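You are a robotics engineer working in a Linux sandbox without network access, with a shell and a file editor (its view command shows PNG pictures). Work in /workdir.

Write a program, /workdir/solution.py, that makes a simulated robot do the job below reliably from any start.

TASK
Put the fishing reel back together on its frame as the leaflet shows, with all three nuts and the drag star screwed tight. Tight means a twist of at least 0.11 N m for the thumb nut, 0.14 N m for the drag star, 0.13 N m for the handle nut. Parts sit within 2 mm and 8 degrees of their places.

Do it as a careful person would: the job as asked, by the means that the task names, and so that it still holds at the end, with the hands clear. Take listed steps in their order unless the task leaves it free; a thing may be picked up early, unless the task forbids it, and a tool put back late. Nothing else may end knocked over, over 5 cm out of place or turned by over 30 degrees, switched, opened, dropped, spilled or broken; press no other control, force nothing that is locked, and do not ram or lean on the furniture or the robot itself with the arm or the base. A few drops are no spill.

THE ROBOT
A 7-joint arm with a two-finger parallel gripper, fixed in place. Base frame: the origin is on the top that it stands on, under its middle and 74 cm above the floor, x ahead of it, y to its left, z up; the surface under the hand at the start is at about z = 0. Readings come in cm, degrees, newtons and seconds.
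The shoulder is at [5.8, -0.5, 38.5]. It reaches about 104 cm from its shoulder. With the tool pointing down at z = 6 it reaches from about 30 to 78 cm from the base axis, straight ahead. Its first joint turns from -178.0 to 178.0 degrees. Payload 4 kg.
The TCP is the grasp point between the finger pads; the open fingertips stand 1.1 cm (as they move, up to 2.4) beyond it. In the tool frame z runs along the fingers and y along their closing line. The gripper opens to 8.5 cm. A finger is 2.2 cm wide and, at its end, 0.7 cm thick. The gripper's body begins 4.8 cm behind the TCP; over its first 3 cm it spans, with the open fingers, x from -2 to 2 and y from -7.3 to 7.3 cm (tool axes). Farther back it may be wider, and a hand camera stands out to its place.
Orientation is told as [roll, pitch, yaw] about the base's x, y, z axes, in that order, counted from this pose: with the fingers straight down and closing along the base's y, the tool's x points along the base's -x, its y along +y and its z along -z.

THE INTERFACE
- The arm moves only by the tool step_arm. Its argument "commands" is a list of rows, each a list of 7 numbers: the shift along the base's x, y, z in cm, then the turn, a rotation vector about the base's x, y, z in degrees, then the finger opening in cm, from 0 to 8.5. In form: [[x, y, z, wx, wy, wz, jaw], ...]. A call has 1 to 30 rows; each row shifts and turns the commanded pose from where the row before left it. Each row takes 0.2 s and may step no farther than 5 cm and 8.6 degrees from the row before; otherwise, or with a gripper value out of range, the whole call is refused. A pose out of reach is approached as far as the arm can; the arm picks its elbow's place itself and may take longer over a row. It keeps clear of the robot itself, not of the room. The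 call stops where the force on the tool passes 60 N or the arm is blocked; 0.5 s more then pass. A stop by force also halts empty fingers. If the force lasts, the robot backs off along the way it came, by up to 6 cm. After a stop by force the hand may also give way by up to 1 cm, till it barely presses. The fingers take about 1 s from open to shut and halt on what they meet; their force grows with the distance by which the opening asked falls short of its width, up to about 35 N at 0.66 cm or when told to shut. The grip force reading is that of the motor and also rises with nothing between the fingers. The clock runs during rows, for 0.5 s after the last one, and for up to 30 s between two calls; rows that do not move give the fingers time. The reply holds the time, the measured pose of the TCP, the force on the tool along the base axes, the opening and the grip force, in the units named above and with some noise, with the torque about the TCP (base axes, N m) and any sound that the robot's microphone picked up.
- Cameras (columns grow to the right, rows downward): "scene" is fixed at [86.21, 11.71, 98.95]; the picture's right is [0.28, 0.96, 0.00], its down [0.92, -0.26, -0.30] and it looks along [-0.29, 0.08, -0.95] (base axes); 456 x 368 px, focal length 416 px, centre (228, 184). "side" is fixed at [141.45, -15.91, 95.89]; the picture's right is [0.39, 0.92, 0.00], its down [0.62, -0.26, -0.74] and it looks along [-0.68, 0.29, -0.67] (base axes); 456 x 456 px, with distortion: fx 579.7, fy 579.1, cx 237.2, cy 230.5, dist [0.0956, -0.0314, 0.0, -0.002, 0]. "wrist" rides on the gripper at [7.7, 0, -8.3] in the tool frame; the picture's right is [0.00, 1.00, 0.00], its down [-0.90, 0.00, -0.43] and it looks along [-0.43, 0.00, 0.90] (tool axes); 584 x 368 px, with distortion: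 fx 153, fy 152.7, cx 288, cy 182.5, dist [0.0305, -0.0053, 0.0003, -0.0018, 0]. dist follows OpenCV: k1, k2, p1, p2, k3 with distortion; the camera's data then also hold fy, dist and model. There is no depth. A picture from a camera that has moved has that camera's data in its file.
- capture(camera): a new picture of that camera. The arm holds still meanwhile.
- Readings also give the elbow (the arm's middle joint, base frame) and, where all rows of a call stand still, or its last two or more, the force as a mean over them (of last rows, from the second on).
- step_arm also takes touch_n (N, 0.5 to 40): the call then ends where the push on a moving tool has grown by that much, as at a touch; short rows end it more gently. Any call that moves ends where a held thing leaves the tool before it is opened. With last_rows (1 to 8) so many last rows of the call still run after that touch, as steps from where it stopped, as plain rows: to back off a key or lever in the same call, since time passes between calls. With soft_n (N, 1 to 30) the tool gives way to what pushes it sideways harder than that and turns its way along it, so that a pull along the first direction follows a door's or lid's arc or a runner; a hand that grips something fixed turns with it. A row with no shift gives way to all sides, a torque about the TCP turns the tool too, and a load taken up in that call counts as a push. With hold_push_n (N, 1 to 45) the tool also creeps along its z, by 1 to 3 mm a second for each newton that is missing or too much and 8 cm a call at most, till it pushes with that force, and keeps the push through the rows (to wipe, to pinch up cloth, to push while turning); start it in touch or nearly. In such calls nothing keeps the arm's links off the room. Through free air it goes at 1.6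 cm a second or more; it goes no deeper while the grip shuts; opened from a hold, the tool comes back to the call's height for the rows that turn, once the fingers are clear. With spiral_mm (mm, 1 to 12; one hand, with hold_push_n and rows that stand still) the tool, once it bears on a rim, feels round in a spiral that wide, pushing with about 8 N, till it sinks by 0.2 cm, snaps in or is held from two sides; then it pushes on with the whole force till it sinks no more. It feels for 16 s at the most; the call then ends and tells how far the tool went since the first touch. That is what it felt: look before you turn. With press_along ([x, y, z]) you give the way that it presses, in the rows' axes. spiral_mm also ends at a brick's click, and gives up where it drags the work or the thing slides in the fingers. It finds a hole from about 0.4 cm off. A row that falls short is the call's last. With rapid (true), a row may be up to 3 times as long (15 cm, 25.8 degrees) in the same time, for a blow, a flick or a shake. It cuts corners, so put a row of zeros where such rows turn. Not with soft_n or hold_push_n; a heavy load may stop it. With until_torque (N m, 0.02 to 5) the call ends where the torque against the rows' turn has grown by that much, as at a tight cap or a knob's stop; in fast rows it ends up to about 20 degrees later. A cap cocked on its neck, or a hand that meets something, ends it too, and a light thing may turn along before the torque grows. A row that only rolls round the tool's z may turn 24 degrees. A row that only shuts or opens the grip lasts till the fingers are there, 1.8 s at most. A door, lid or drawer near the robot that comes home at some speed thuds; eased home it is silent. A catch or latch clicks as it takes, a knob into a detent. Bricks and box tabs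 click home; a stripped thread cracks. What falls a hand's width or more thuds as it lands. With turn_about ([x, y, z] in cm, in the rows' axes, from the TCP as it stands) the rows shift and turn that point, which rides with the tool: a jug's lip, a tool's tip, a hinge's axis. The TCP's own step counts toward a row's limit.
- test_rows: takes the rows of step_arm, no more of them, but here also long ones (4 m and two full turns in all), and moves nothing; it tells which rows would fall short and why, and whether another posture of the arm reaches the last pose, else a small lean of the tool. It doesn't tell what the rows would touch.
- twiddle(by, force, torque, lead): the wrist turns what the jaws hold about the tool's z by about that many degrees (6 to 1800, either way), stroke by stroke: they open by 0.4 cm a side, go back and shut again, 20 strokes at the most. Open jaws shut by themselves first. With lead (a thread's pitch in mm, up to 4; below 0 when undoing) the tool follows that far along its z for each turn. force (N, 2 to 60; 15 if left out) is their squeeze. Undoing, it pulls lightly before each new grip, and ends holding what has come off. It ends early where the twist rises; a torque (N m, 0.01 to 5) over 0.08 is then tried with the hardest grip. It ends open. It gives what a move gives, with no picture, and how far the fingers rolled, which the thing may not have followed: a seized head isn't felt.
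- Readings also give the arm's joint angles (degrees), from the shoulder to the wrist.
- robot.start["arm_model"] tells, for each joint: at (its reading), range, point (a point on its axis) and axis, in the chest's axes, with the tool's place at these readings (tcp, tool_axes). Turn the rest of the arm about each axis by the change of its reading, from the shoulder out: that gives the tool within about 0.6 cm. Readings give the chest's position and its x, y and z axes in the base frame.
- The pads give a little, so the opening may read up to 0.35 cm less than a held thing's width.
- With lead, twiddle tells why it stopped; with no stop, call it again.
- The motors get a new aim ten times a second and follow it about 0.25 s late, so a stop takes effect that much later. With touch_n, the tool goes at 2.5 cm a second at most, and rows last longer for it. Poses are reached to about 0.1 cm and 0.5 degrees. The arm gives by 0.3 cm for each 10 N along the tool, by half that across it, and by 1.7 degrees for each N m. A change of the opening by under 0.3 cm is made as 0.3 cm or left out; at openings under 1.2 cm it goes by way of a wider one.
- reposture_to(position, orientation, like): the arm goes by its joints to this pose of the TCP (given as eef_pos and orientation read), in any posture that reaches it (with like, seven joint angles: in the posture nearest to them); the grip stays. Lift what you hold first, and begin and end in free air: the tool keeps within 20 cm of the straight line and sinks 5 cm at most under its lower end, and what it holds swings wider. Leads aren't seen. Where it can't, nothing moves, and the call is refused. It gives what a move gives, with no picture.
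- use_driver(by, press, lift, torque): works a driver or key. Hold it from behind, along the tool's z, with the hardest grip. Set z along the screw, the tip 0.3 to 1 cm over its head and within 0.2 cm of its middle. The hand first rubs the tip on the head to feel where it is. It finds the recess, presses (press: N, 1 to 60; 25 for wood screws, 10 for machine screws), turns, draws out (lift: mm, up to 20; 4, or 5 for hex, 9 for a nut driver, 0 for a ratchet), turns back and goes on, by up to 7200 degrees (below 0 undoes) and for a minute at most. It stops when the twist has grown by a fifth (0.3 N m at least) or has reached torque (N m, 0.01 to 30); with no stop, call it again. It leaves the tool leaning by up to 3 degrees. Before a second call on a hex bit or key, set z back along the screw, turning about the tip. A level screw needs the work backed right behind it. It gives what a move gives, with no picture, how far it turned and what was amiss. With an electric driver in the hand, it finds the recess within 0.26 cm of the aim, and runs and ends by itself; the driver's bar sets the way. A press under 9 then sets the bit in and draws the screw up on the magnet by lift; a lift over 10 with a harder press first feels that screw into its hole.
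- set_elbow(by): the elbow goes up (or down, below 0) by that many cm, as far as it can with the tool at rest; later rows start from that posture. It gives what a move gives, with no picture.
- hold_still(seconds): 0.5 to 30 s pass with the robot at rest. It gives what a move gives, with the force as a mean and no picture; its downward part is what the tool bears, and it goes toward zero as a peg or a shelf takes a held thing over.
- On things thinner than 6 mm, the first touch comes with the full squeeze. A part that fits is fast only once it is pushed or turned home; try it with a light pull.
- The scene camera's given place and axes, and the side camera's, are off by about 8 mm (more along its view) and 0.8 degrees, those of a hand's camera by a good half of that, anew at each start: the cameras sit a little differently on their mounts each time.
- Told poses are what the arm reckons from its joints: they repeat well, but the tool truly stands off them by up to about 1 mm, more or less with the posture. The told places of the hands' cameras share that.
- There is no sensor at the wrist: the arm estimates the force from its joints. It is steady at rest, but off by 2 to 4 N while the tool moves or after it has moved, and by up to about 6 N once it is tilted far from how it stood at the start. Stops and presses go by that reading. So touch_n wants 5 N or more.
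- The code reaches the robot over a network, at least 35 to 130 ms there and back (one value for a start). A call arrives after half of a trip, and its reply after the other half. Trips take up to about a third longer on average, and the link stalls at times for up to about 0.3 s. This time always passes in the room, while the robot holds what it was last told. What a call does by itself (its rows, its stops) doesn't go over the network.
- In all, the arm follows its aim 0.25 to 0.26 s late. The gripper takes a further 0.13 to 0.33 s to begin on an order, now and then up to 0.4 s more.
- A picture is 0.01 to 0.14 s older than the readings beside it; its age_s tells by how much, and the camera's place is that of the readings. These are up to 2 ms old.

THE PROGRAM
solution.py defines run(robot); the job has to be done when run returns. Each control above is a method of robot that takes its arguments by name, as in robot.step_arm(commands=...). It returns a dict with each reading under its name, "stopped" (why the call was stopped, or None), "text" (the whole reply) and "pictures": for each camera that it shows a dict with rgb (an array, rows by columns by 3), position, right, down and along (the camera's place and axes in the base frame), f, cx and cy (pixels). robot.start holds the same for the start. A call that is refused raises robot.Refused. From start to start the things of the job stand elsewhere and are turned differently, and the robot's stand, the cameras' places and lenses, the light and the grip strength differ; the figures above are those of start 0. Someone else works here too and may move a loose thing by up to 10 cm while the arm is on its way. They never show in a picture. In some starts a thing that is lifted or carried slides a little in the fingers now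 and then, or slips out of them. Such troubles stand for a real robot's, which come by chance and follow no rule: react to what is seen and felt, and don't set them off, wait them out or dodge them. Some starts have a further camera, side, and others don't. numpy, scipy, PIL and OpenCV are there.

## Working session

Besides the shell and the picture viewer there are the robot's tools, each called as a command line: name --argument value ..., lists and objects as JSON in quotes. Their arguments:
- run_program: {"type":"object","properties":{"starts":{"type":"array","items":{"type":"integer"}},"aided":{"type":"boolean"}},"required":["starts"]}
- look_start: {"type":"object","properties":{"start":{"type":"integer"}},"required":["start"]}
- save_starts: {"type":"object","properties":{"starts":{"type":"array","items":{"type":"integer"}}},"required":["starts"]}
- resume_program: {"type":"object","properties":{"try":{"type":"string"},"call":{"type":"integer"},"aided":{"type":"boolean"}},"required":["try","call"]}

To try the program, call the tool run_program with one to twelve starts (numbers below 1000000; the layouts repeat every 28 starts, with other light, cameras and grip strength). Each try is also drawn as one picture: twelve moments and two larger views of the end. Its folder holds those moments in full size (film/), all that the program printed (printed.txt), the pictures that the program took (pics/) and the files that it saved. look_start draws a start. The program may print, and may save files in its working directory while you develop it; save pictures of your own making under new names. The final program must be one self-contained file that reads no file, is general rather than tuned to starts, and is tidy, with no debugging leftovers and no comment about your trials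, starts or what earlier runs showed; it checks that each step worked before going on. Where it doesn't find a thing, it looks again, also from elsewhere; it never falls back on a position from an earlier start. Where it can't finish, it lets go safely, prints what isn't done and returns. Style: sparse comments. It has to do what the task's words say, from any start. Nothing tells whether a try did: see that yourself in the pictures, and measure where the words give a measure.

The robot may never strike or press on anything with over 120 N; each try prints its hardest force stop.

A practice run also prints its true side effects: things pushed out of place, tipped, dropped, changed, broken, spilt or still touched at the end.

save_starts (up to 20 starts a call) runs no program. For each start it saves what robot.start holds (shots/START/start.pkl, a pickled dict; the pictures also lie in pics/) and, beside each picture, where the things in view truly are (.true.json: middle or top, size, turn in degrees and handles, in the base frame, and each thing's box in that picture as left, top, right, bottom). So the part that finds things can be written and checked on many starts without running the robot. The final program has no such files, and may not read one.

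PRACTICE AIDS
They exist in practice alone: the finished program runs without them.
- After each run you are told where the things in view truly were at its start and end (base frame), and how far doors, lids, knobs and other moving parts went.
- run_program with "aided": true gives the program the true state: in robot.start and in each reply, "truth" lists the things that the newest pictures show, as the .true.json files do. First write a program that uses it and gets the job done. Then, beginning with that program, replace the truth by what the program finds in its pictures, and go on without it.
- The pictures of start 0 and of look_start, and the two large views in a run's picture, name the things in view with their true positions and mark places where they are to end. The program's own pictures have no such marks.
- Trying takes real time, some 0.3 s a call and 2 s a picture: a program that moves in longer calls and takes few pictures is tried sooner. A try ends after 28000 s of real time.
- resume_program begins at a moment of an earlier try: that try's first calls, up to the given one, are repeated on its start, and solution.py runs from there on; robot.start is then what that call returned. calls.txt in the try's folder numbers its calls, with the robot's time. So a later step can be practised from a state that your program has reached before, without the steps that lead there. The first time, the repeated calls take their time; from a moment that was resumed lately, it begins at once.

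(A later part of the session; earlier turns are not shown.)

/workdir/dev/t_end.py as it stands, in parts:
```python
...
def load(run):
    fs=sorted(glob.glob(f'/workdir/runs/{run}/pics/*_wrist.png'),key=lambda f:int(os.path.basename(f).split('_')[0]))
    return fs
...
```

```bash
cd /workdir; cat src/f_search.py | sed -n 150,290p; sed -n 60,170p src/e_fit.py
```

```text
class Search:
    """Looks for things on a square of the table, in the parts of the views that nothing known explains."""
    STEP = .3

    def __init__(self, views, middle, half, pieces):
        self.views, self.masks = views, [masked(view, pieces) for view in views]
        self.places = grid(middle, half, self.STEP, 0.)
        self.shades = [shades(view.colour).astype('f4') for view in views]
        self.worths = [worth(view, self.places).astype('f4') for view in views]
        table = [view.sample(cv2.blur(likeness(shade, TABLE, (.6, .12, .07)), (2, 2)) * view.clear, self.places)
                 for view, shade in zip(views, self.shades)]
        self.bare = np.max(table, 0)

    def open_spots(self):
        """Places with much bare table round them."""
        room = cv2.distanceTransform((cv2.blur(self.bare, (3, 3)) > .4).astype('u1'), cv2.DIST_L2, 5) * self.STEP
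        return list(self.places[::10, ::10][room[::10, ::10] > 7])

    def explain(self, pieces):
        self.masks = [mask * masked(view, pieces) for view, mask in zip(self.views, self.masks)]

    def peaks(self, kind, lean, count=4):
        """Places and turns at which the thing's main colour shows, with bare table round it."""
        rest, yaws = kind.resting(lean), kind.yaws(lean, 15)
        half = np.abs(apply(rest, kind.ends)[:, :2]).max() + 1.8
        plans = [top_view(kind, flat(0, 0, yaw) @ rest, half, self.STEP) for yaw in yaws]
        main = np.bincount(plans[0][plans[0] > 0]).argmax()
        colour, height = kind.colours[main - 1], apply(rest, kind.middle(lean < 45))[2]
        sums = np.zeros((*self.bare.shape, 2), 'f4')
        for view, shade, mask, weight in zip(self.views, self.shades, self.masks, self.worths):
            image = np.dstack([likeness(shade, colour, (.7 if colour in METALS else .45, .2, .11)) * mask, mask])
            sums += view.sample(image, self.places + height * UP) * weight[..., None]
        coloured = (sums[..., 0] + .1 * sums[..., 1]) / (sums[..., 1] + .05) * (1.2 - self.bare)
        bare = np.maximum(self.bare, .7 * (sums[..., 1] < .05))
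        scores = []
        for plan in plans:
            gap = cv2.distanceTransform((plan == 0).astype('u1'), cv2.DIST_L2, 3) * self.STEP
            inner, ring = [cv2.filter2D(image, -1, (zone / zone.sum()).astype('f4'))
                           for image, zone in ((coloured, plan == main), (bare, (gap > .2) & (gap < 1)))]
            scores.append(inner * ring ** 2)
        best, found = np.max(scores, 0), []
        while len(found) < count and best.max() > max(.04, .3 * found[0][0] if found else 0):
            cell = np.unravel_index(best.argmax(), best.shape)
            yaw = yaws[np.argmax([score[cell] for score in scores])]
            found.append((best[cell], flat(*self.places[cell][:2], yaw)))
            cv2.circle(best, tuple(map(int, cell[::-1])), int((kind.radius + .5) / self.STEP), 0, -1)
        return [where for _, where in found]

    def best_views(self, kind, where, count=3):
        cloud = apply(where, kind.cloud)[None]
        values = [worth(view, where[:3, 3]) * view.sample(mask, cloud).mean() ** 2
                  for view, mask in zip(self.views, self.masks)]
        order = [index for index in np.argsort(values)[::-1][:count] if values[index] > .02]
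        return [self.views[index] for index in order], [self.masks[index] for index in order]

    def judge(self, kind, peak, lean):
        views, masks = self.best_views(kind, peak @ kind.resting(lean))
        where = best_fit(views, masks, kind, postures(kind, peak, lean)) if views else peak
        return rating(views, masks, kind, where), where

    def assign(self, kinds, leaning=False):
        """Yields the kinds with their poses, the surest first, each on what the others have left."""
        kinds = list(kinds)
        while kinds:
            sought = [*dict.fromkeys(kinds), *[stack for stack in STACKS if set(STACKS[stack]) <= set(kinds)]]
            options = [(kind, *self.judge(kind, peak, lean))
                       for kind in sought for lean in (0,) + kind.leans * leaning for peak in self.peaks(kind, lean)]
            taken, bar = [], max([FAIR] + [.7 * score for _, score, _ in options])
            for kind, score, where in sorted(options, key=lambda option: -option[1] - .03 * option[0].radius):
                members = STACKS.get(kind, {kind: 0})
                alone = all(apart(where, thing.pose) > thing.kind.radius + .3 for thing in taken)
                if score > bar and alone and set(members) <= set(kinds):
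                    taken.append(Thing(kind, where))
                    for member, z in members.items():
                        kinds.remove(member)
                        yield member, raised(where, z)
            if not taken:
                return
            self.explain([piece for thing in taken for piece in thing.pieces])


def in_sight(views, height):
    """For each view, one where nothing known hides what is at this height."""
    return [view.clear * (view.heights < height + .3) for view in views]


def strays(views, kind, middle, half, supports, count=2):
    """The places on the table or the supports at which the views show the thing's colours, not the ground's."""
    step = max(.4, half / 60)
    places = np.stack([grid(middle, half, step, z) for z in np.arange(.3, 17, step)])
    sums, weights = np.log(.1) * .4, .4
    for view in views:
        alike = np.max([likeness(shades(view.colour), colour, (.6, .25, .13)) for colour in kind.colours], 0)
        image = np.dstack([cv2.blur(alike * view.strangeness(), (3, 3)), view.clear, view.heights]).astype('f4')
        signs, clear, heights = np.moveaxis([view.sample(image, layer) for layer in places], -1, 0)
        weight = clear * (heights < places[..., 2]) * np.minimum(worth(view, places), 1)
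        sums, weights = sums + weight * np.log(signs + .1), weights + weight
    scores, found = gaussian_filter(np.exp(sums / weights) - .1, kind.radius / step / 2, mode='constant'), []
    scores *= np.minimum(KDTree(supports).query(places, distance_upper_bound=9)[0], places[..., 2]) < kind.radius + 1
    while len(found) < count and scores.max() > .04:
        log('stray', kind.name, places.reshape(-1, 3)[scores.argmax()], scores.max())
        found.append(places.reshape(-1, 3)[scores.argmax()])
        scores[np.linalg.norm(places - found[-1], axis=-1) < kind.radius + 1.5] = 0
    return found


def centred(kind, axes, place):
    return pose(place - kind.centre(pose(axes=axes)), axes)


def fallen_pose(views, kind, place, priors):
    """The pose of a thing with its middle near that place, and whether it is askew: at none of the priors and not
    resting on the bare table."""
    masks, anyhow = in_sight(views, place[2]), SLIDES + RISE + TIPS + TURN

    def merit(where):
        return max(0, gain(views, masks, kind, where)) * rating(views, masks, kind, where) * (1 + .05 * where[2, 2])

    def refined(guesses, moves):
        guesses = ranked(views, masks, kind, guesses)
        for keep, blurs, stride in ((16, (3, 3, 2.5, 2, 1.5), .3 * kind.radius + .2), (5, (1.5, 1.5, 1.2, 1, 1), .6),
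                                    (2, (BLUR,) * 6, .4)):
            guesses = sorted((fit(views, kind, guess, moves, blurs, masks, stride, ring=blurs[0] + 2)
                              for guess in guesses[:keep]), key=merit, reverse=True)
        return guesses[0]

    rests = [flat(*place[:2], yaw) @ kind.resting(lean)
             for lean in (0, *(kind.leans or [90])) for yaw in kind.yaws(lean, 30)]
    grounded = refined(priors + rests, SLIDES + TURN)
    perched = refined([centred(kind, rest[:3, :3], place) for rest in rests], SLIDES + RISE + TURN)
    tumbled = [centred(kind, axes, place) for axes in Rotation.random(40 + kind.symmetry, random_state=0).as_matrix()]
    rough = max(refined([grounded, perched], anyhow), refined(tumbled, anyhow), key=merit)
    leaning = refined([centred(kind, rough[:3, :3] @ rz(turn) @ ry(flip), kind.centre(rough))
                       for turn in kind.yaws(0, 45) for flip in (0, 180)], anyhow)
    best = np.argmax([1.12 * merit(grounded), 1.05 * merit(perched), merit(leaning)])
    log('fallen', kind.name, place, *[(kind.centre(w), round(lean_of(w)), round(merit(w))) for w in (grounded, perched, leaning)], best)
    return (grounded, perched, leaning)[best], best > 0
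        self.weights, self.shares = weights[self.chosen], shares[self.chosen]
        self.pixels, self.ground = view.colour[crop][self.chosen], view.ground[crop][self.chosen]
        plain = self.pixels - self.shares[:, :1] * (self.ground - 1)
        area = cv2.contourArea(cv2.convexHull(outline.astype('f4')))
        self.seen = (self.weights @ (1 - self.shares[:, 0])) / max((1 - shares[..., 0]).sum(), 1.)
        self.seen *= min(1., cv2.contourArea(cv2.convexHull(np.clip(outline, 0, limits).astype('f4'))) / max(area, 1.))
        self.trust = self.weights
        for _ in range(3):
            weighted = self.shares.T * self.trust
            self.palette = np.linalg.solve(weighted @ self.shares + .5 * np.eye(len(kind.palette)),
                                           weighted @ plain + .5 * kind.palette)
            self.error = (plain - self.shares @ self.palette) @ CONTRAST
            self.trust = self.weights / (1 + (self.error ** 2).sum(1) / .15 ** 2)

    def gain(self):
        """How much better the thing explains the pixels than the bare ground does."""
        bare, drawn = [np.log1p((error ** 2).sum(1) / .2 ** 2)
                       for error in ((self.pixels - self.ground + 1 - self.palette[0]) @ CONTRAST, self.error)]
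        return self.weights @ (bare - drawn)

    def presence(self):
        """The gain for each pixel that the thing covers: near zero where there is only bare ground."""
        return self.gain() / max(self.weights @ (1 - self.shares[:, 0]), 1.)

    def slopes(self, moves):
        """How the pixels change with each move, taken over about a third of a pixel."""
        step = .3 / self.view.scale(self.where[:3, 3])
        sizes = np.array([step if any(move[:3]) else np.degrees(step / self.kind.radius) for move in moves])

        def shares(move):
            return coverage(self.view, self.kind, nudged(self.where, move), self.window, self.blur)[self.chosen]

        change = np.array([(shares(np.multiply(move, size)) - shares(np.multiply(move, -size))) / (2 * size)
                           for move, size in zip(moves, sizes)])
        return (change @ self.palette + change[..., :1] * (self.ground - 1)) @ CONTRAST


def fit(views, kind, where, moves=None, blurs=(BLUR,) * 5, masks=None, stride=.4, **options):
    """Moves the thing's pose till its drawing agrees with the views."""
    moves = moves or SLIDES + TURN * bool(kind.symmetry or abs(where[2, 2]) < .998)
    for blur in blurs:
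        normal, pull = 1e-3 * np.eye(len(moves)), np.zeros(len(moves))
        for view, mask in zip(views, masks or [None] * len(views)):
            patch = Patch(view, kind, where, mask, blur=blur, **options)
            slopes = patch.slopes(moves)
            normal += np.einsum('apc,p,bpc->ab', slopes, patch.trust, slopes)
            pull += np.einsum('apc,p,pc->a', slopes, patch.trust, patch.error)
        move = 1.4 * np.linalg.solve(normal, pull) @ moves
        length = np.linalg.norm(move[:3]) + np.radians(np.linalg.norm(move[3:])) * kind.radius
        where = nudged(where, move * min(1, stride / max(length, 1e-9)))
        if length < .004 and blur == blurs[-1]:
            break
    return where


def misfit(view, kind, where):
    """The mean disagreement of the picture with the thing in its usual colours, from zero to one."""
    patch = Patch(view, kind, where)
    gaps = ((shades(patch.pixels) - shades(patch.shares @ kind.palette)) / (.5, .25, .12)) ** 2
    return 1 - patch.weights @ np.exp(-.5 * gaps.sum(1)) / max(patch.weights.sum(), 1.)


def calibrate(views, frame):
    """The hand camera's mounting error and the frame's pose, from the marks on the frame."""
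    mount, sightings = np.zeros(6), []
    guesses = [fit([view], FRAME, frame, blurs=(2.5, 2.5, 2, 1.5, 1.2, 1, 1, 1)) for view in views]
    place = np.r_[frame[:2, 3], heading(frame[:3, 0])]

    def errors(values):
        return np.concatenate([view.correct(values[:6]).project(apply(flat(*values[6:]), mark)) - pixel
                               for view, mark, pixel in sightings] + [values[:6] * .02])

    for _ in range(2):
        sightings.clear()
        for (view, guess), (kind, mark) in itertools.product(zip(views, guesses), MARKS):
            start = guess @ pose(mark)
            found = fit([view], kind, start, blurs=(1.3,) + (BLUR,) * 5, ring=2)
            if apart(found, start) < .4 and Patch(view, kind, found).seen > .9:
                sightings.append((view, mark, view.project(found[:3, 3])))
        if len(sightings) < 3 * len(views):
            raise Trouble('too few marks of the frame were seen')
        result = least_squares(errors, np.r_[mount, place], loss='cauchy', f_scale=.3)
        mount, place = result.x[:6], result.x[6:]
        guesses = [flat(*place)] * len(views)
    if np.median(abs(errors(result.x))) > .4:
        raise Trouble('the marks of the frame do not agree')
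    frame = min((flat(*place[:2], place[2] + half) for half in (0, 180)),
                key=lambda where: sum(misfit(view, FRAME, where) for view in views))
    return mount, frame


def spot_leaflet(views, frame):
    """The pose of the leaflet: paper within its sheet's outline and none just outside of it."""
    def border(inset):
        across, up = np.linspace(inset - 21, 21 - inset, 15), np.linspace(inset, 30 - inset, 11)
        return np.vstack([sheet_points(across, up[[0, -1], None]), sheet_points(across[[0, -1], None], up)])

    papers = [(likeness(shades(view.colour), PAPER, (.45, .13, .06)) - .3) * view.clear for view in views]
    points = np.vstack([border(.5), sheet_points(np.linspace(-18, 18, 9)[:, None], np.linspace(3, 27, 6)), border(-.7)])
    signs = np.r_[np.ones(len(points) - len(border(0))), -np.ones(len(border(0)))]

    def best(xs, ys, yaws):
        offsets = np.array(list(itertools.product(xs, ys, [0])), float)[:, None]
        scores = [sum(view.sample(paper, apply(frame, points @ rz(yaw).T + offsets)) @ signs
                      for view, paper in zip(views, papers)) for yaw in yaws]
        yaw, offset = np.unravel_index(np.argmax(scores), np.shape(scores))
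        return *offsets[offset, 0, :2], yaws[yaw]

    rough = best(np.arange(-24, 25, 2), np.arange(16, 48, 1.5), np.arange(-45, 46, 5))
    return frame @ flat(*best(*[middle + np.arange(-5, 6) * step for middle, step in zip(rough, (.4, .3, 1))]))
```

```bash
cd /workdir; rm -f pics/m.png; python - <<'PY'
import cv2,json,numpy as np
def proj(j,p):
    d=np.array(p)-j['position']; x,y,z=d@j['right'],d@j['down'],d@j['along']; x/=z;y/=z; r=x*x+y*y; k=1+j['dist'][0]*r+j['dist'][1]*r*r
    return j['cx']+j['f']*x*k, j['cy']+j['fy']*y*k
ims=[]
for n in (273,279,286,288,290,293,295,297,303,318,320,322,325,334,339,343,347,378,380,382):
    f=f'runs/037_start251/pics/{n}_wrist'; j=json.load(open(f+'.json')); im=cv2.imread(f+'.png')
    u,v=proj(j,(80.3,19.7,1.5)); h=45
    M=np.array([[3.3,0,-3.3*(u-h)],[0,3.3,-3.3*(v-h)]]); c=cv2.warpAffine(im,M,(297,297),flags=cv2.INTER_CUBIC)
    cv2.putText(c,f"{n} {np.round(j['position']).astype(int).tolist()}",(3,14),0,.5,(0,255,255)); ims.append(c)
cv2.imwrite('pics/m.png',np.vstack([np.hstack(ims[i:i+5]) for i in range(0,20,5)]))
PY
grep -n "" runs/037_start250/calls.txt | awk '{printf "%s:%s:%s ", $1,$2,substr($4,1,4)}' | sed -E 's/[0-9]+:([0-9]+:)/\1/g' | cut -d' ' -f205-300; ls runs/037_start250/pics | grep png | tr '\n' ' ' | sed 's/_wrist.png//g'
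```

```text
205:384.9:capt 206:385.7:step 207:387.7:step 208:389.2:step 209:390.0:step 210:390.8:step 211:391.6:step 212:392.6:repo 213:393.3:step 214:394.1:step 215:394.8:step 216:395.6:step 217:397.1:step 218:397.9:step 219:398.6:step 220:399.4:step 221:400.1:step 222:449.6:twid 223:450.4:step 224:451.1:step 225:509.8:twid 226:510.6:step 227:511.3:step 228:512.1:step 229:512.8:step 230:570.5:twid 231:571.3:step 232:572.1:step 233:572.8:step 234:573.6:step 235:651.3:twid 236:652.0:step 237:652.8:step 238:653.5:step 239:654.3:step 240:692.4:twid 241:693.2:step 242:694.0:step 243:694.7:step 244:695.5:step 245:701.3:twid 246:702.0:step 247:702.8:step 248:703.5:step 249:704.3:step 250:710.4:twid 251:711.1:step 252:711.9:step 253:712.6:step 254:713.4:step 255:719.1:twid 256:720.5:step 257:721.8:step 258:722.9:step 259:723.9:step 260:724.9:step 261:732.8:repo 262:732.9:capt 263:735.0:step 264:736.5:repo 265:736.6:capt 266:737.4:step 267:739.6:step 268:740.7:step 269:740.8:capt 270:741.8:step 271:744.2:step 272:746.5:repo 273:749.2:repo 274:749.2:capt 275:753.2:repo 276:753.3:capt 277:757.3:repo 278:757.3:capt 279:765.2:repo 280:765.2:capt 281:766.8:repo 282:766.9:capt 283:769.2:repo 284:769.2:capt 285:779.4:step 286:782.2:repo 287:782.2:capt 288:783.9:repo 289:784.0:capt 290:795.2:step 291:801.0:repo 292:801.1:capt 293:801.9:step 294:802.7:step 295:803.4:step 296:804.2:step 297:806.7:step 298:808.1:step 299:809.4:step 300:810.8:step
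000_scene.png 000_side.png 000 004 006 009 011 014 016 019 021 024 027 029 032 035 038 040 043 046 054 060 072 078 083 089 098 102 107 113 121 125 133 138 146 149 154 159 167 170 176 181 192 195 203 208 222 225 231 236 300 303 307 312 314 316 318 320 322 326 328 331 341 343 345 349 351 353 355 357 359 361 363 368 379 381 383 386 388 390 393 395 397 399 401 404 406 408 410 412 414 417 419 421 423 425 428 430 432 436 439 441 443 447 449 451 453 455 457 459 461 464 467 469 471 474 476 478 480 482 484 486 488 492 502 504 506 511 514 516 518 524 527 529 531 534 544 546 548 552 554 556 558 560 562 564 566 569 571 573 577 579 581 585 
```

View /workdir/pics/m.png

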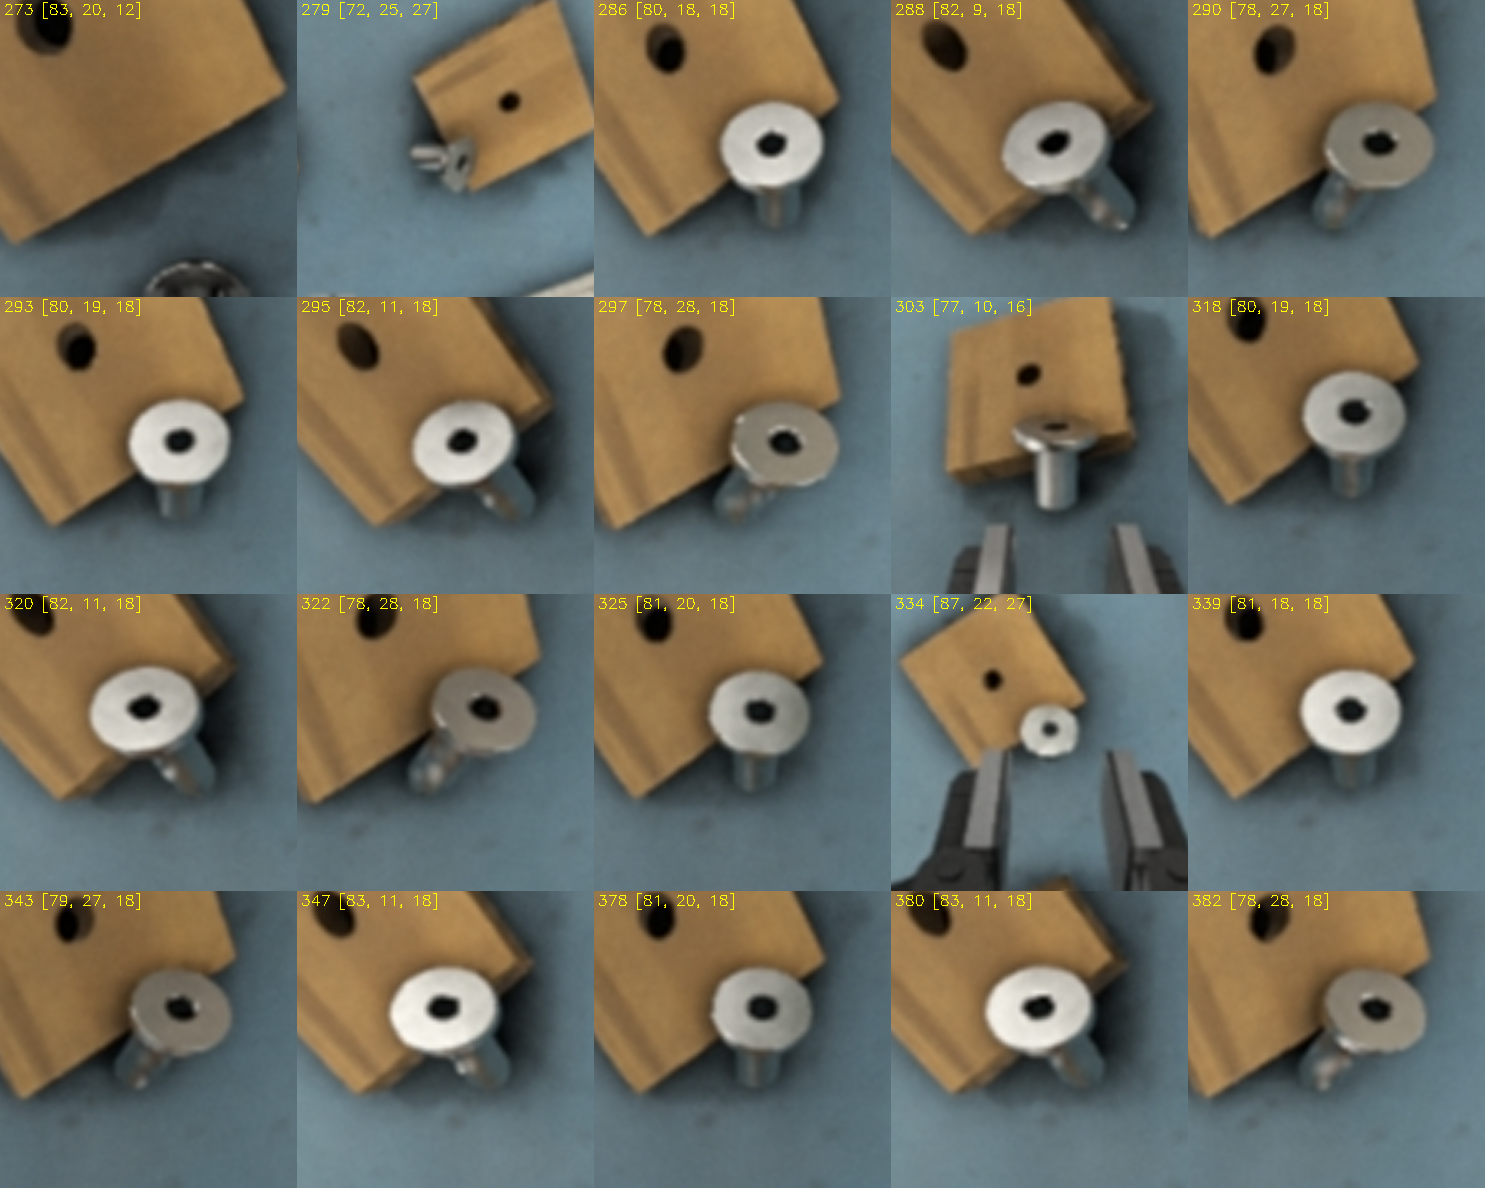

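```bash
cd /workdir; ls; wc -l src/*.py solution.py; ls runs | tail -30
```

```text
__pycache__
dev
pics
runs
shots
solution.py
src
start0
   132 src/a_base.py
   214 src/b_parts.py
   293 src/c_arm.py
   118 src/d_view.py
   170 src/e_fit.py
   288 src/f_search.py
   228 src/g_bench.py
   471 src/h_job.py
  1896 solution.py
  3810 total
032_start234
032_start235
032_start236
032_start237
032_start238
032_start239
032_start240
033_start234
034_start234
035_start234
036_start110
036_start220
036_start234
036_start241
036_start242
036_start243
036_start244
036_start245
037_start246
037_start247
037_start248
037_start249
037_start250
037_start251
037_start252
037_start253
037_start254
037_start255
037_start256
037_start257
```

```bash
cd /workdir; cat src/h_job.py
```

```text
# ---------------------------------------------------------------- the job

STEEPEST = 30       # a part taken with the hand tilted more than this is set down and taken anew
HOVER = 1.2
PLAY = .45
SHIFTS = (0, 0, 0), (.12, 0, .7), (-.06, .1, -.7), (-.06, -.1, 0)


@dataclass
class Grasp:
    """The tool's pose in the part's axes, and whether the part may go to its seat so."""
    hold: np.ndarray
    width: float
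    opening: float
    direct: bool


def back(tool, by):
    return tool @ pose((0, 0, -by))


def astride(nut, side):
    """The pose of the tool in which it turns a nut on its thread."""
    height = .55 * (nut.kind.face - .6) + fingertip(nut.kind.grips[0].width)
    return pose(nut.pose[:3, 3] + UP * height, pointing(side))


def crowding(room):
    return 6 * max(0, 1 - room) ** 2


def holds(thing, grip):
    """The grip's poses of the tool that suit the way in which the thing lies, each with its cost."""
    tip, footing = fingertip(grip.width), thing.footing
    tips = corners([(-1.1, -grip.width / 2, tip), (1.1, grip.width / 2, tip)])
    for hold, tilt, cost in grip.holds():
        tool = thing.pose @ hold
        sunk = max(0, footing - .05 - apply(tool, tips)[:, 2].min())
        if slant(tool) < 61 and abs(tool[2, 1]) < .35 and sunk < .75:
            cost += max(tilt, slant(tool)) / 10 + 3 * sunk + 10 * abs(tool[2, 1])
            yield shifted(hold, thing.pose[2, :3] * sunk), cost


def stances(kind, hold):
    """The poses over the origin in which the hand can let go of what it holds so, with their costs, the best first:
    upright, or so nearly that it rights itself, else on its side."""
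    boxes, options = hand_boxes(2.), []
    for axes in [np.eye(3)] + [pointing(0, tilt) @ hold[:3, :3].T for tilt in TILTS]:
        rest = kind.grounded(axes)
        tool, lean = rest @ hold, lean_of(rest)
        clear = lowest(boxes[2:], tool) > .3 and lowest(boxes[:2], tool) > -.45
        if clear and slant(tool) < 61 and abs(tool[2, 1]) < .1:
            lying = 4 + min(abs(lean - other) for other in (0, *kind.leans) if other < 110) / 20
            lying += 6 * (lean > 172 - kind.topples)
            options.append((2 * lean / kind.topples if lean < kind.topples / 2 else lying, rest))
    return sorted(options, key=lambda option: option[0])


class Job(Bench):
    @property
    def handle(self):
        return next(thing for thing in self.things if thing.kind is HANDLE)

    def grasps(self, thing):
        """The ways to take hold of a thing, the best first."""
        kind, options, bearing = thing.kind, [], self.arm.bearing(thing.middle)
        for grip in kind.grips:
            for hold, cost in holds(thing, grip):
                tool, direct = thing.pose @ hold, grip is kind.grips[0] and slant(hold) < STEEPEST + 1
                cost += abs(wrap(heading(tool[:3, 0]) - bearing)) / 180
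                cost += 5 * (not direct) + 4 * (grip is not kind.grips[0]) + 4 * (slant(hold) > 61)
                cost += 3 * sum(turn_between(tool, miss) < 25 for miss in thing.misses)
                options += [(cost + extra, Grasp(hold, grip.width, grip.width + 2 * gap, direct and not thing.askew))
                            for gap, extra in ((.55, 0), (.3, 1))]
        others, good = self.obstacles(thing), []
        nearby = others[np.linalg.norm(others - thing.middle, axis=1) < 40]
        for cost, grasp in sorted(options, key=lambda option: option[0]):
            if len(good) > 11 and cost > sorted(good)[11][0] or good and cost > min(good)[0] + 3:
                break
            path = [back(thing.pose @ grasp.hold, by) for by in (0, 1.5, 3, 4.5)]
            if all(self.arm.free(tool, .12, opening=grasp.opening, obstacles=nearby) for tool in path[::3]):
                room = min(self.arm.clearance(tool, grasp.opening, obstacles=nearby) for tool in path)
                rests = stances(kind, grasp.hold)
                alone = box_gap(hand_boxes(grasp.width)[:2], path[0], nearby) > .05
                around = self.arm.clearance(path[0], grasp.opening, obstacles=thing.cloud) > .05
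                if room > .12 and rests and alone and around:
                    good.append((cost + crowding(room) + rests[0][0], len(good), grasp))
        return [grasp for *_, grasp in sorted(good)]

    def placing(self, thing, hold, goals, lift, margin):
        """The best of these poses of the thing for the hand that brings it down from that much higher."""
        others, opening, options = self.obstacles(thing), thing.kind.grips[0].width + .8, []
        for goal in goals:
            path = [raised(goal, by) @ hold for by in np.linspace(.3, lift, 4)]
            if all(self.arm.free(tool, margin, opening=opening, obstacles=others) for tool in path):
                room = min(self.arm.clearance(tool, opening, obstacles=others) for tool in path)
                elbow, roll = self.arm.solve(path[0])[[3, 6]]
                strain = abs(roll - self.arm.joints[6]) / 900 + (abs(roll) > 165) + max(0, elbow - 120) / 10
                along = abs(goal[:3, 2] @ rz(self.arm.bearing(goal[:3, 3]))[:, 0])      # best laid across the arm
                options.append((crowding(room) + strain + along, goal))
        return min(options, key=lambda option: option[0])[1] if options else None

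    def seating(self, thing, seat, hold, margin):
        """The pose in which the thing comes to rest on its seat, turned so as to suit the hand."""
        yaws = range(0, 360, seat.kind.symmetry or 15)      # the star, too: a lobe then backs each arm of the handle
        goals = [self.frame @ flat(*seat.place[:2], yaw, seat.rest) for yaw in yaws]
        return self.placing(thing, hold, goals, seat.entry + HOVER - seat.rest, margin)

    def sighting(self, thing, held, moves=None):
        """The pose in the tool's axes at which a picture shows the thing in the hand."""
        view = self.picture()
        tag('hand', thing.kind.name, self.arm.tool @ held)
        where = fit([view], thing.kind, self.arm.tool @ held, moves, (1.5, 1.2, 1) + (BLUR,) * 4)
        return inverse(self.arm.tool) @ where

    def close_on(self, thing, grasp):
        """Comes in from behind the grasp and grips the thing."""
        tool = thing.pose @ grasp.hold
        self.arm.settle(back(tool, 4))
        if not self.arm.approach(tool) or abs(self.arm.grip(0) - grasp.width) > .45:
            self.arm.grip(grasp.opening)
            self.arm.move(back(self.arm.aim, 4), 1.)
            raise Trouble(f'the grip missed the {thing.kind.name}')
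        held = inverse(self.arm.tool) @ thing.pose
        seen = self.sighting(thing, held)
        log('gripped', thing.kind.name, self.arm.width, displacement(thing.kind, held, seen))
        pushed = displacement(thing.kind, held, seen) > .3
        slack = max(0, thing.cloud[:, 2].max() - lowest(hand_boxes(self.arm.width)[:2], self.arm.tool))
        self.arm.load = Load(seen if pushed else held, seen, bounds(thing.kind.cloud), self.arm.width, slack)
        thing.pose, thing.askew, thing.misses, thing.duds = None, False, (), ()

    def pushes(self, thing, loose):
        """The shifts along the ground that take a thing into the open past what is fixed, each with its cost."""
        outline, others = hull(thing.cloud[:, :2]), KDTree(self.obstacles(thing)[:, :2])
        walls = [hull(piece[:, :2]).astype('f4') for piece in self.pieces(thing, *loose)
                 if piece[:, 2].max() > thing.footing + .3 and piece[:, 2].min() < thing.cloud[:, 2].max()]

        def overlap(shift):
            return sum(cv2.intersectConvexConvex((outline + shift).astype('f4'), wall)[0] for wall in walls)

        for way in circle(1):
            for length in itertools.takewhile(lambda by: overlap(way * by) < overlap(0) + .1, range(1, 15)):
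                remote = max(0, abs(self.arm.reach(thing.middle[:2] + way * length) - 50) - 20)
                cramped = max(0, 4 - others.query(outline + way * length)[0].min())
                if length % 2 == 0:
                    yield np.r_[way * length, 0], length / 3 + 2 * cramped + remote

    def shove(self, thing):
        """Pushes a thing that cannot be gripped where it lies into the open with the shut fingers."""
        loose = [other for other in self.known(thing) if other.kind.grips and not other.fitted]
        fixed, everything, boxes = self.obstacles(thing, *loose), self.obstacles(), hand_boxes(0)
        options = [(cost + abs(tilt) / 20 + (turn % 180 == 0), shift, pointing(heading(shift) + turn, tilt))
                   for shift, cost in self.pushes(thing, loose)
                   for turn in range(0, 360, 90) for tilt in (0, -24, 24, -45, 45)]
        for _, shift, axes in sorted(options, key=lambda option: option[0]):
            tool, way = pose(thing.middle - axes[:, 2] * (fingertip(0) - .6), axes), shift / np.linalg.norm(shift)
            tool = raised(tool, thing.footing + .15 - lowest(boxes[:2], tool))
            starts = (shifted(tool, -way * by) for by in np.arange(0, 20, .25))
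            start = next(start for start in starts if box_gap(boxes, start, thing.cloud) > .3)
            end = shifted(start, shift + .3 * way)
            path = [(back(start, by), everything) for by in (0, 1.5, 3, 4.5)]
            path += [(spot, fixed) for spot in np.linspace(start, end, 9)]
            if all(self.arm.free(spot, .12, opening=0, obstacles=points) for spot, points in path):
                break
        else:
            return
        log('SHOVE', thing.kind.name, thing.middle, thing.footing, shift, slant(start))
        self.arm.grip(0)
        self.travel(back(start, 4.5))
        self.arm.settle(back(start, 4))
        self.arm.approach(start)
        self.arm.approach(shifted(self.arm.aim, (end - start)[:3, 3]))
        self.arm.move(back(shifted(self.arm.aim, -.4 * way), 4), 1.)
        for other in [thing] + loose:
            if segment_gap(other.cloud, thing.middle - way, thing.middle + shift) < thing.kind.radius + 1:
                other.doubt = FALLEN
        self.lose(thing, thing.middle + shift)

    def take(self, thing, seat):
        """Picks the thing up, and tells whether it can go to its seat as it is held."""
        above = self.locate(thing)
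        if thing.kind is STAR and thing.pose[:3, 2] @ thing.facing < 0:       # it looks the same from both sides
            thing.pose = thing.pose @ STAR_OVERTURNED
        grasps = self.grasps(thing)
        if not grasps or len(thing.misses) == 2:
            thing.misses += (thing.pose,)
            self.shove(thing)
            raise Trouble(f'there is no way to take hold of the {thing.kind.name}')
        grasp = next((g for g in grasps if g.direct and self.seating(thing, seat, g.hold, -.05) is not None), None)
        direct, grasp = grasp is not None, grasp or grasps[0]
        log('grasp', thing.kind.name, 'direct', direct, 'tilt', slant(grasp.hold), slant(thing.pose @ grasp.hold), 'opening', grasp.opening, 'of', len(grasps), 'r', self.arm.reach(thing.middle))
        thing.misses += (thing.pose @ grasp.hold,)
        self.arm.grip(grasp.opening)
        self.travel(back(thing.pose @ grasp.hold, 4.5))
        expected, view = thing.pose, self.picture()
        tag('pre', thing.kind.name, thing.pose)
        if not self.confirm(thing, [view, above]) or apart(thing.pose, expected) > .3:
            raise Trouble(f'the {thing.kind.name} has moved')
        self.close_on(thing, grasp)
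        self.arm.move(raised(self.arm.aim, 1.2), .6)
        return direct

    def release(self, thing, where, opening):
        self.arm.load, thing.pose, thing.facing = None, where, where[:3, 2]
        self.arm.grip(opening)
        self.arm.move(raised(self.arm.aim, 1.), 1.)

    def above(self, goal):
        """How far the thing in the hand is above this pose."""
        return (self.arm.tool @ self.arm.load.held)[2, 3] - goal[2, 3]

    def lower(self, goal):
        self.arm.touch(raised(self.arm.aim, -self.above(goal) - .4), .4)

    def arrives(self, goal):
        """Travels to a pose if there is a way, and tells whether there was."""
        try:
            self.travel(goal)
        except Slip:
            raise
        except Trouble:
            return False
        return True

    def set_down(self, thing):
        """Stands the thing, or else lays it, on a free spot of the table that the hand reaches well."""
        hold, here, others = inverse(self.arm.load.held), self.arm.tool[:3, 3], self.obstacles()
        spots = [spot for spot in self.spots if -50 < self.arm.bearing(spot) < 70
                 and np.linalg.norm((others - spot)[:, :2], axis=1).min() > thing.kind.radius + 4]
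        spots.sort(key=lambda spot: np.linalg.norm(spot - here) + 3 * max(0, abs(self.arm.reach(spot) - 48) - 8))
        for (_, rest), spot in itertools.product(stances(thing.kind, hold)[:4], spots[:40:2]):
            goal = self.placing(thing, hold, [flat(*spot[:2], yaw) @ rest for yaw in range(0, 360, 15)],
                                2 + self.arm.load.slack, .05)
            if goal is not None and self.arrives(raised(goal, 2 + self.arm.load.slack) @ hold):
                log('STAGE', thing.kind.name, spot, goal[2, 2])
                self.lower(goal)
                if lean_of(goal) < thing.kind.topples:
                    goal = flat(*spot[:2], heading(goal[:3, 0])) @ thing.kind.resting(0)
                thing.doubt = TIPPED
                return self.release(thing, goal, self.arm.width + 1.1)
        raise Impasse(f'there is no free spot on the table for the {thing.kind.name}')

    def sag(self, thing):
        """How far the thing has slid down in the fingers since it was taken."""
        load, tool = self.arm.load, self.arm.tool
        moves = [(*UP, 0, 0, 0), (*tool[:3, 1], 0, 0, 0)] + TURN * bool(thing.kind.symmetry)
        seen = self.sighting(thing, load.seen, moves)
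        log('slide', thing.kind.name, displacement(thing.kind, seen, load.seen), tool[2, :3] @ (seen - load.seen)[:3, 3], self.arm.width - load.width)
        return tool[2, :3] @ (load.seen - seen)[:3, 3]

    def ease(self, goal):
        """Works the cover's bearing onto the end of the spool's shaft."""
        for _ in range(3):
            self.arm.wiggle()
            log('eased', self.above(goal))
            if self.above(goal) < 0:
                break

    def push_home(self, thing, goal):
        """Lowers the thing to its place, feeling for the hole where it catches, and lets go of it there."""
        start, play = self.arm.aim @ self.arm.load.held, PLAY + max(0, -thing.kind.grips[0].place[2])
        for shift in SHIFTS[:1] if thing.kind is PLATE else SHIFTS:       # a miss tilts the plate in the grip
            hover = start @ flat(*shift) @ inverse(self.arm.load.held)
            self.arm.settle(hover)
            self.lower(goal)
            log('foot', thing.kind.name, self.above(goal))
            if self.above(goal) > play:
                self.arm.feel_round(4)
                self.lower(goal)
                log('SPIRAL', thing.kind.name, self.above(goal), apart(self.arm.tool, hover))
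            if self.above(goal) <= play and apart(self.arm.tool, hover) < .55:
                if thing.kind is COVER:
                    self.ease(goal)
                return self.release(thing, goal, self.arm.width + .85)
            self.arm.move(raised(self.arm.aim, hover[2, 3] - self.arm.aim[2, 3]), 1.)
        raise Trouble(f'the {thing.kind.name} did not go on')

    def insert(self, thing, seat):
        """Brings the thing in the hand to where it rests on its seat."""
        load = self.arm.load
        goal = self.seating(thing, seat, inverse(load.held), -.3)
        if goal is None:
            raise Trouble(f'the hand cannot bring the {thing.kind.name} to its seat')
        hover = raised(goal, seat.entry + HOVER - seat.rest) @ inverse(load.held)
        try:
            self.travel(hover)
            sag = self.sag(thing)
            if (sag > .25 or abs(self.arm.width - load.width) > .15) and thing.retaken < 2:
                thing.retaken += 1
                raise Trouble(f'the {thing.kind.name} slid in the fingers')
            if sag > .15:
                load.held = shifted(load.held, self.arm.tool[2, :3] * -sag)
            self.push_home(thing, goal)
        except Slip:
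            if apart(self.arm.tool, hover) > 4 or not self.catch(thing, seat, goal, load):
                raise
        thing.fitted = True
        if thing.kind is STAR and thing.last_seen is not None:
            self.check_way_up(thing, seat)
        if thing.kind is HANDLE:
            self.true_up(thing, goal, load)

    def check_way_up(self, star, seat):
        """Takes the star off again if it has slid past its thread, as it does when it is upside down."""
        options = [star], [Thing(STAR, raised(star.pose, seat.place[2] - seat.rest))]
        if likeliest(self.inspect(star.pose[:3, 3]), self.reel(star), options) is options[1]:
            star.pose, width = options[1][0].pose, STAR.grips[0].width
            self.embrace(star)
            star.pose = star.pose @ STAR_OVERTURNED
            self.close_on(star, Grasp(inverse(star.pose) @ self.arm.aim, width, width + 1, False))
            star.fitted = False
            self.arm.move(raised(self.arm.aim, seat.entry + HOVER - seat.place[2]), .6)

    def gauge(self, handle):
        """Measures the fitted handle's pose, and tells how far it is turned from the line of the studs."""
        views = self.inspect(handle.pose[:3, 3])
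        guesses = [fit(views[:1], HANDLE, handle.pose @ flat(0, 0, turn), TURN) for turn in range(-90, 90, 15)]
        guess = ranked(views, [view.clear for view in views], HANDLE, guesses)[0]
        seen = fit(views, HANDLE, guess, SLIDES + RISE + TURN)
        handle.pose = raised(seen, handle.pose[2, 3] - seen[2, 3])
        log('HANDLE', (inverse(self.frame) @ seen)[:3, 3] - (*SHAFT, 13.9), wrap(heading(handle.pose[:3, 0]) - heading(self.frame[:3, 0]), 180), len(views))
        return wrap(heading(handle.pose[:3, 0]) - heading(self.frame[:3, 0]), 180)

    def true_up(self, handle, goal, load):
        """Shifts the handle within its play on the shaft to the middle of its place, before its nut holds it."""
        tool = raised(goal, .1) @ inverse(load.held)
        for _ in range(2):
            if abs(self.gauge(handle)) > 15 or apart(handle.pose, goal) < .08:
                return
            self.travel(back(tool, 4.5))
            self.arm.settle(back(tool, 4))
            if self.arm.approach(tool) and abs(self.arm.grip(0) - load.width) < .3:
                tool = shifted(tool, np.clip((goal - handle.pose)[:3, 3], -.2, .2))
                self.arm.settle(tool)
            self.release(handle, goal, load.width + .85)

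    def catch(self, thing, seat, goal, load):
        """Tells whether a part that fell over its seat went onto it, and pushes it home if it hangs on the way."""
        grasp = Grasp(inverse(load.held), load.width, load.width + 1.1, True)
        self.arm.grip(grasp.opening)
        options = [[Thing(thing.kind, raised(goal, by))] for by in np.arange(0, seat.entry - seat.rest + .3, .5)]
        found = likeliest(self.inspect(goal[:3, 3]), self.reel(), [[]] + options)
        thing.pose = found[0].pose if found else None
        if found and distance(thing.pose, goal) > .1:
            self.travel(back(thing.pose @ grasp.hold, 4.5))
            self.close_on(thing, grasp)
            self.push_home(thing, goal)
        return bool(found)

    def straddle(self, thing, tools):
        """Comes down with open fingers round a part on the reel, in the pose that the arm reaches best."""
        opening, others = thing.kind.grips[0].width + 1, self.obstacles()
        tools = [tool for tool in tools if (joints := self.arm.solve(tool)) is not None and abs(joints[6]) < 160]
        if not tools:
            raise Trouble(f'the hand cannot reach the {thing.kind.name}')
        tool = min(tools, key=lambda tool: turn_between(tool, self.arm.tool)
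                   + 360 * (self.arm.clearance(tool, opening, obstacles=others) < .1))
        self.arm.grip(opening)
        self.arm.move(raised(self.arm.aim, 3))
        self.travel(raised(tool, 4.5))
        self.arm.settle(raised(tool, 2.5))
        if not self.arm.approach(tool):
            raise Trouble(f'the fingers did not go round the {thing.kind.name}')

    def embrace(self, nut):
        self.straddle(nut, [astride(nut, heading(nut.pose[:3, 0]) + side) for side in nut.kind.grips[0].sides])

    def screw(self, nut, seat, by, torque):
        """Turns the nut between the fingers, and tells the twist at which they stopped."""
        self.arm.settle(astride(nut, heading(self.arm.tool[:3, 0])))
        turned, twist = self.arm.twiddle(by, torque, seat.lead if by > 0 else -seat.lead)
        if self.arm.width < nut.kind.grips[0].width - .6:
            raise Trouble(f'the fingers lost the {nut.kind.name}')
        nut.pose[2, 3] = max(seat.place[2], nut.pose[2, 3] - turned * seat.lead / 3600)
        log('twiddled', seat.kind.name, nut.pose[2, 3], turned, twist)
        return twist

    def screw_down(self, nut, seat):
        """Turns a nut till it is tight near its seat."""
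        self.embrace(nut)
        for _ in range(8):
            twist = self.screw(nut, seat, 720, 1.6 * seat.tight)
            if twist > 1.1 * seat.tight and nut.pose[2, 3] < .3 * seat.rest + .7 * seat.place[2]:
                return
        raise Impasse(f'the {nut.kind.name} did not screw tight')

    def crank(self, handle, by):
        """Turns the loose handle on its shaft by one of its knobs."""
        self.straddle(handle, [handle.pose @ pose(knob.place + UP * fingertip(knob.width), pointing(side))
                               for knob in HANDLE.grips[1:] for side in (0, 180)])
        hold, steps = inverse(handle.pose) @ self.arm.aim, 1 + int(abs(by) / 8)
        if abs(self.arm.grip(0) - HANDLE.grips[1].width) < .3:
            for _ in range(steps):
                handle.pose = handle.pose @ flat(0, 0, by / steps)
                self.arm.touch(handle.pose @ hold, .4)
        self.arm.grip(HANDLE.grips[1].width + 1)

    def align(self, handle, nut, seat):
        """Where its nut has dragged the handle round, slackens the nut, turns the handle back and tightens anew."""
        for _ in range(6):
            self.arm.move(raised(self.arm.aim, 4), 1.)
            skew = self.gauge(handle)
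            self.embrace(nut)
            if abs(skew) < 5:
                break
            self.screw(nut, seat, -240, 4 * seat.tight)
            self.crank(handle, 2 - self.gauge(handle))
            self.screw_down(nut, seat)

    def tighten(self, nut, seat):
        """Screws a nut down, then nips it up well beyond what is asked."""
        self.screw_down(nut, seat)
        if nut.kind is HANDLE_NUT:      # once nipped up, it would take the star along when undone
            self.align(self.handle, nut, seat)
        for _ in range(3):
            self.screw(nut, seat, 40, 2.5 * seat.tight)
        self.arm.move(raised(self.arm.aim, 4), 1.)

    def complete(self, thing, seat):
        """Fits one part, starting over when a step fails."""
        reason = f'the {thing.kind.name} could not be held so as to fit it'
        for _ in range(12):
            try:
                if self.arm.load:
                    self.set_down(thing)
                if not thing.fitted and self.take(thing, seat):
                    self.insert(thing, seat)
                if thing.fitted:
                    return self.tighten(thing, seat) if seat.tight else None
            except Slip as slip:
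                log('SLIP', thing.kind.name, *slip.args)
                print(f'The {thing.kind.name} slipped out of the fingers; looking for it.')
                self.lose(thing, *slip.args)
                thing.doubt = FALLEN
            except (Trouble, self.robot.Refused) as trouble:
                log('TROUBLE', trouble)
                print(f'Trying again, as {trouble}.')
                thing.doubt, reason = FALLEN if len(thing.misses) > 1 else max(thing.doubt, TIPPED), trouble
                if len(thing.misses) == 4 and thing.pose is not None:
                    thing.duds += (thing.pose,)
                    self.lose(thing, thing.middle)
        raise Impasse(reason)

    def withdraw(self, thing):
        """Sets down what the hand may still hold and takes the hand clear."""
        for _ in range(3):
            with suppress(Trouble, Impasse, self.robot.Refused):
                if self.arm.load:
                    self.set_down(thing)
        self.arm.load = None
        with suppress(Trouble, self.robot.Refused):
            self.arm.grip(self.arm.width + 1)
            self.arm.move(raised(self.arm.aim, np.clip(30 - self.arm.aim[2, 3], 0, 10)), 2.)


def run(robot):
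    job, thing, done = Job(robot), None, 0
    try:
        job.prepare()
        for thing, seat in zip(job.things, SEATS):
            job.complete(thing, seat)
            done += 1
            log('DONE', seat.kind.name)
        if abs(job.gauge(job.handle)) > 7.5:
            raise Impasse('the handle does not lie along the frame')
        print('The reel is assembled, with its nuts and the drag star tight.')
    except Exception as reason:
        log(_tb.format_exc())
        print(f'Stopped: {reason}. Not done: {", ".join(seat.kind.name for seat in SEATS[done:]) or "the handle"}.')
    job.withdraw(thing)
```

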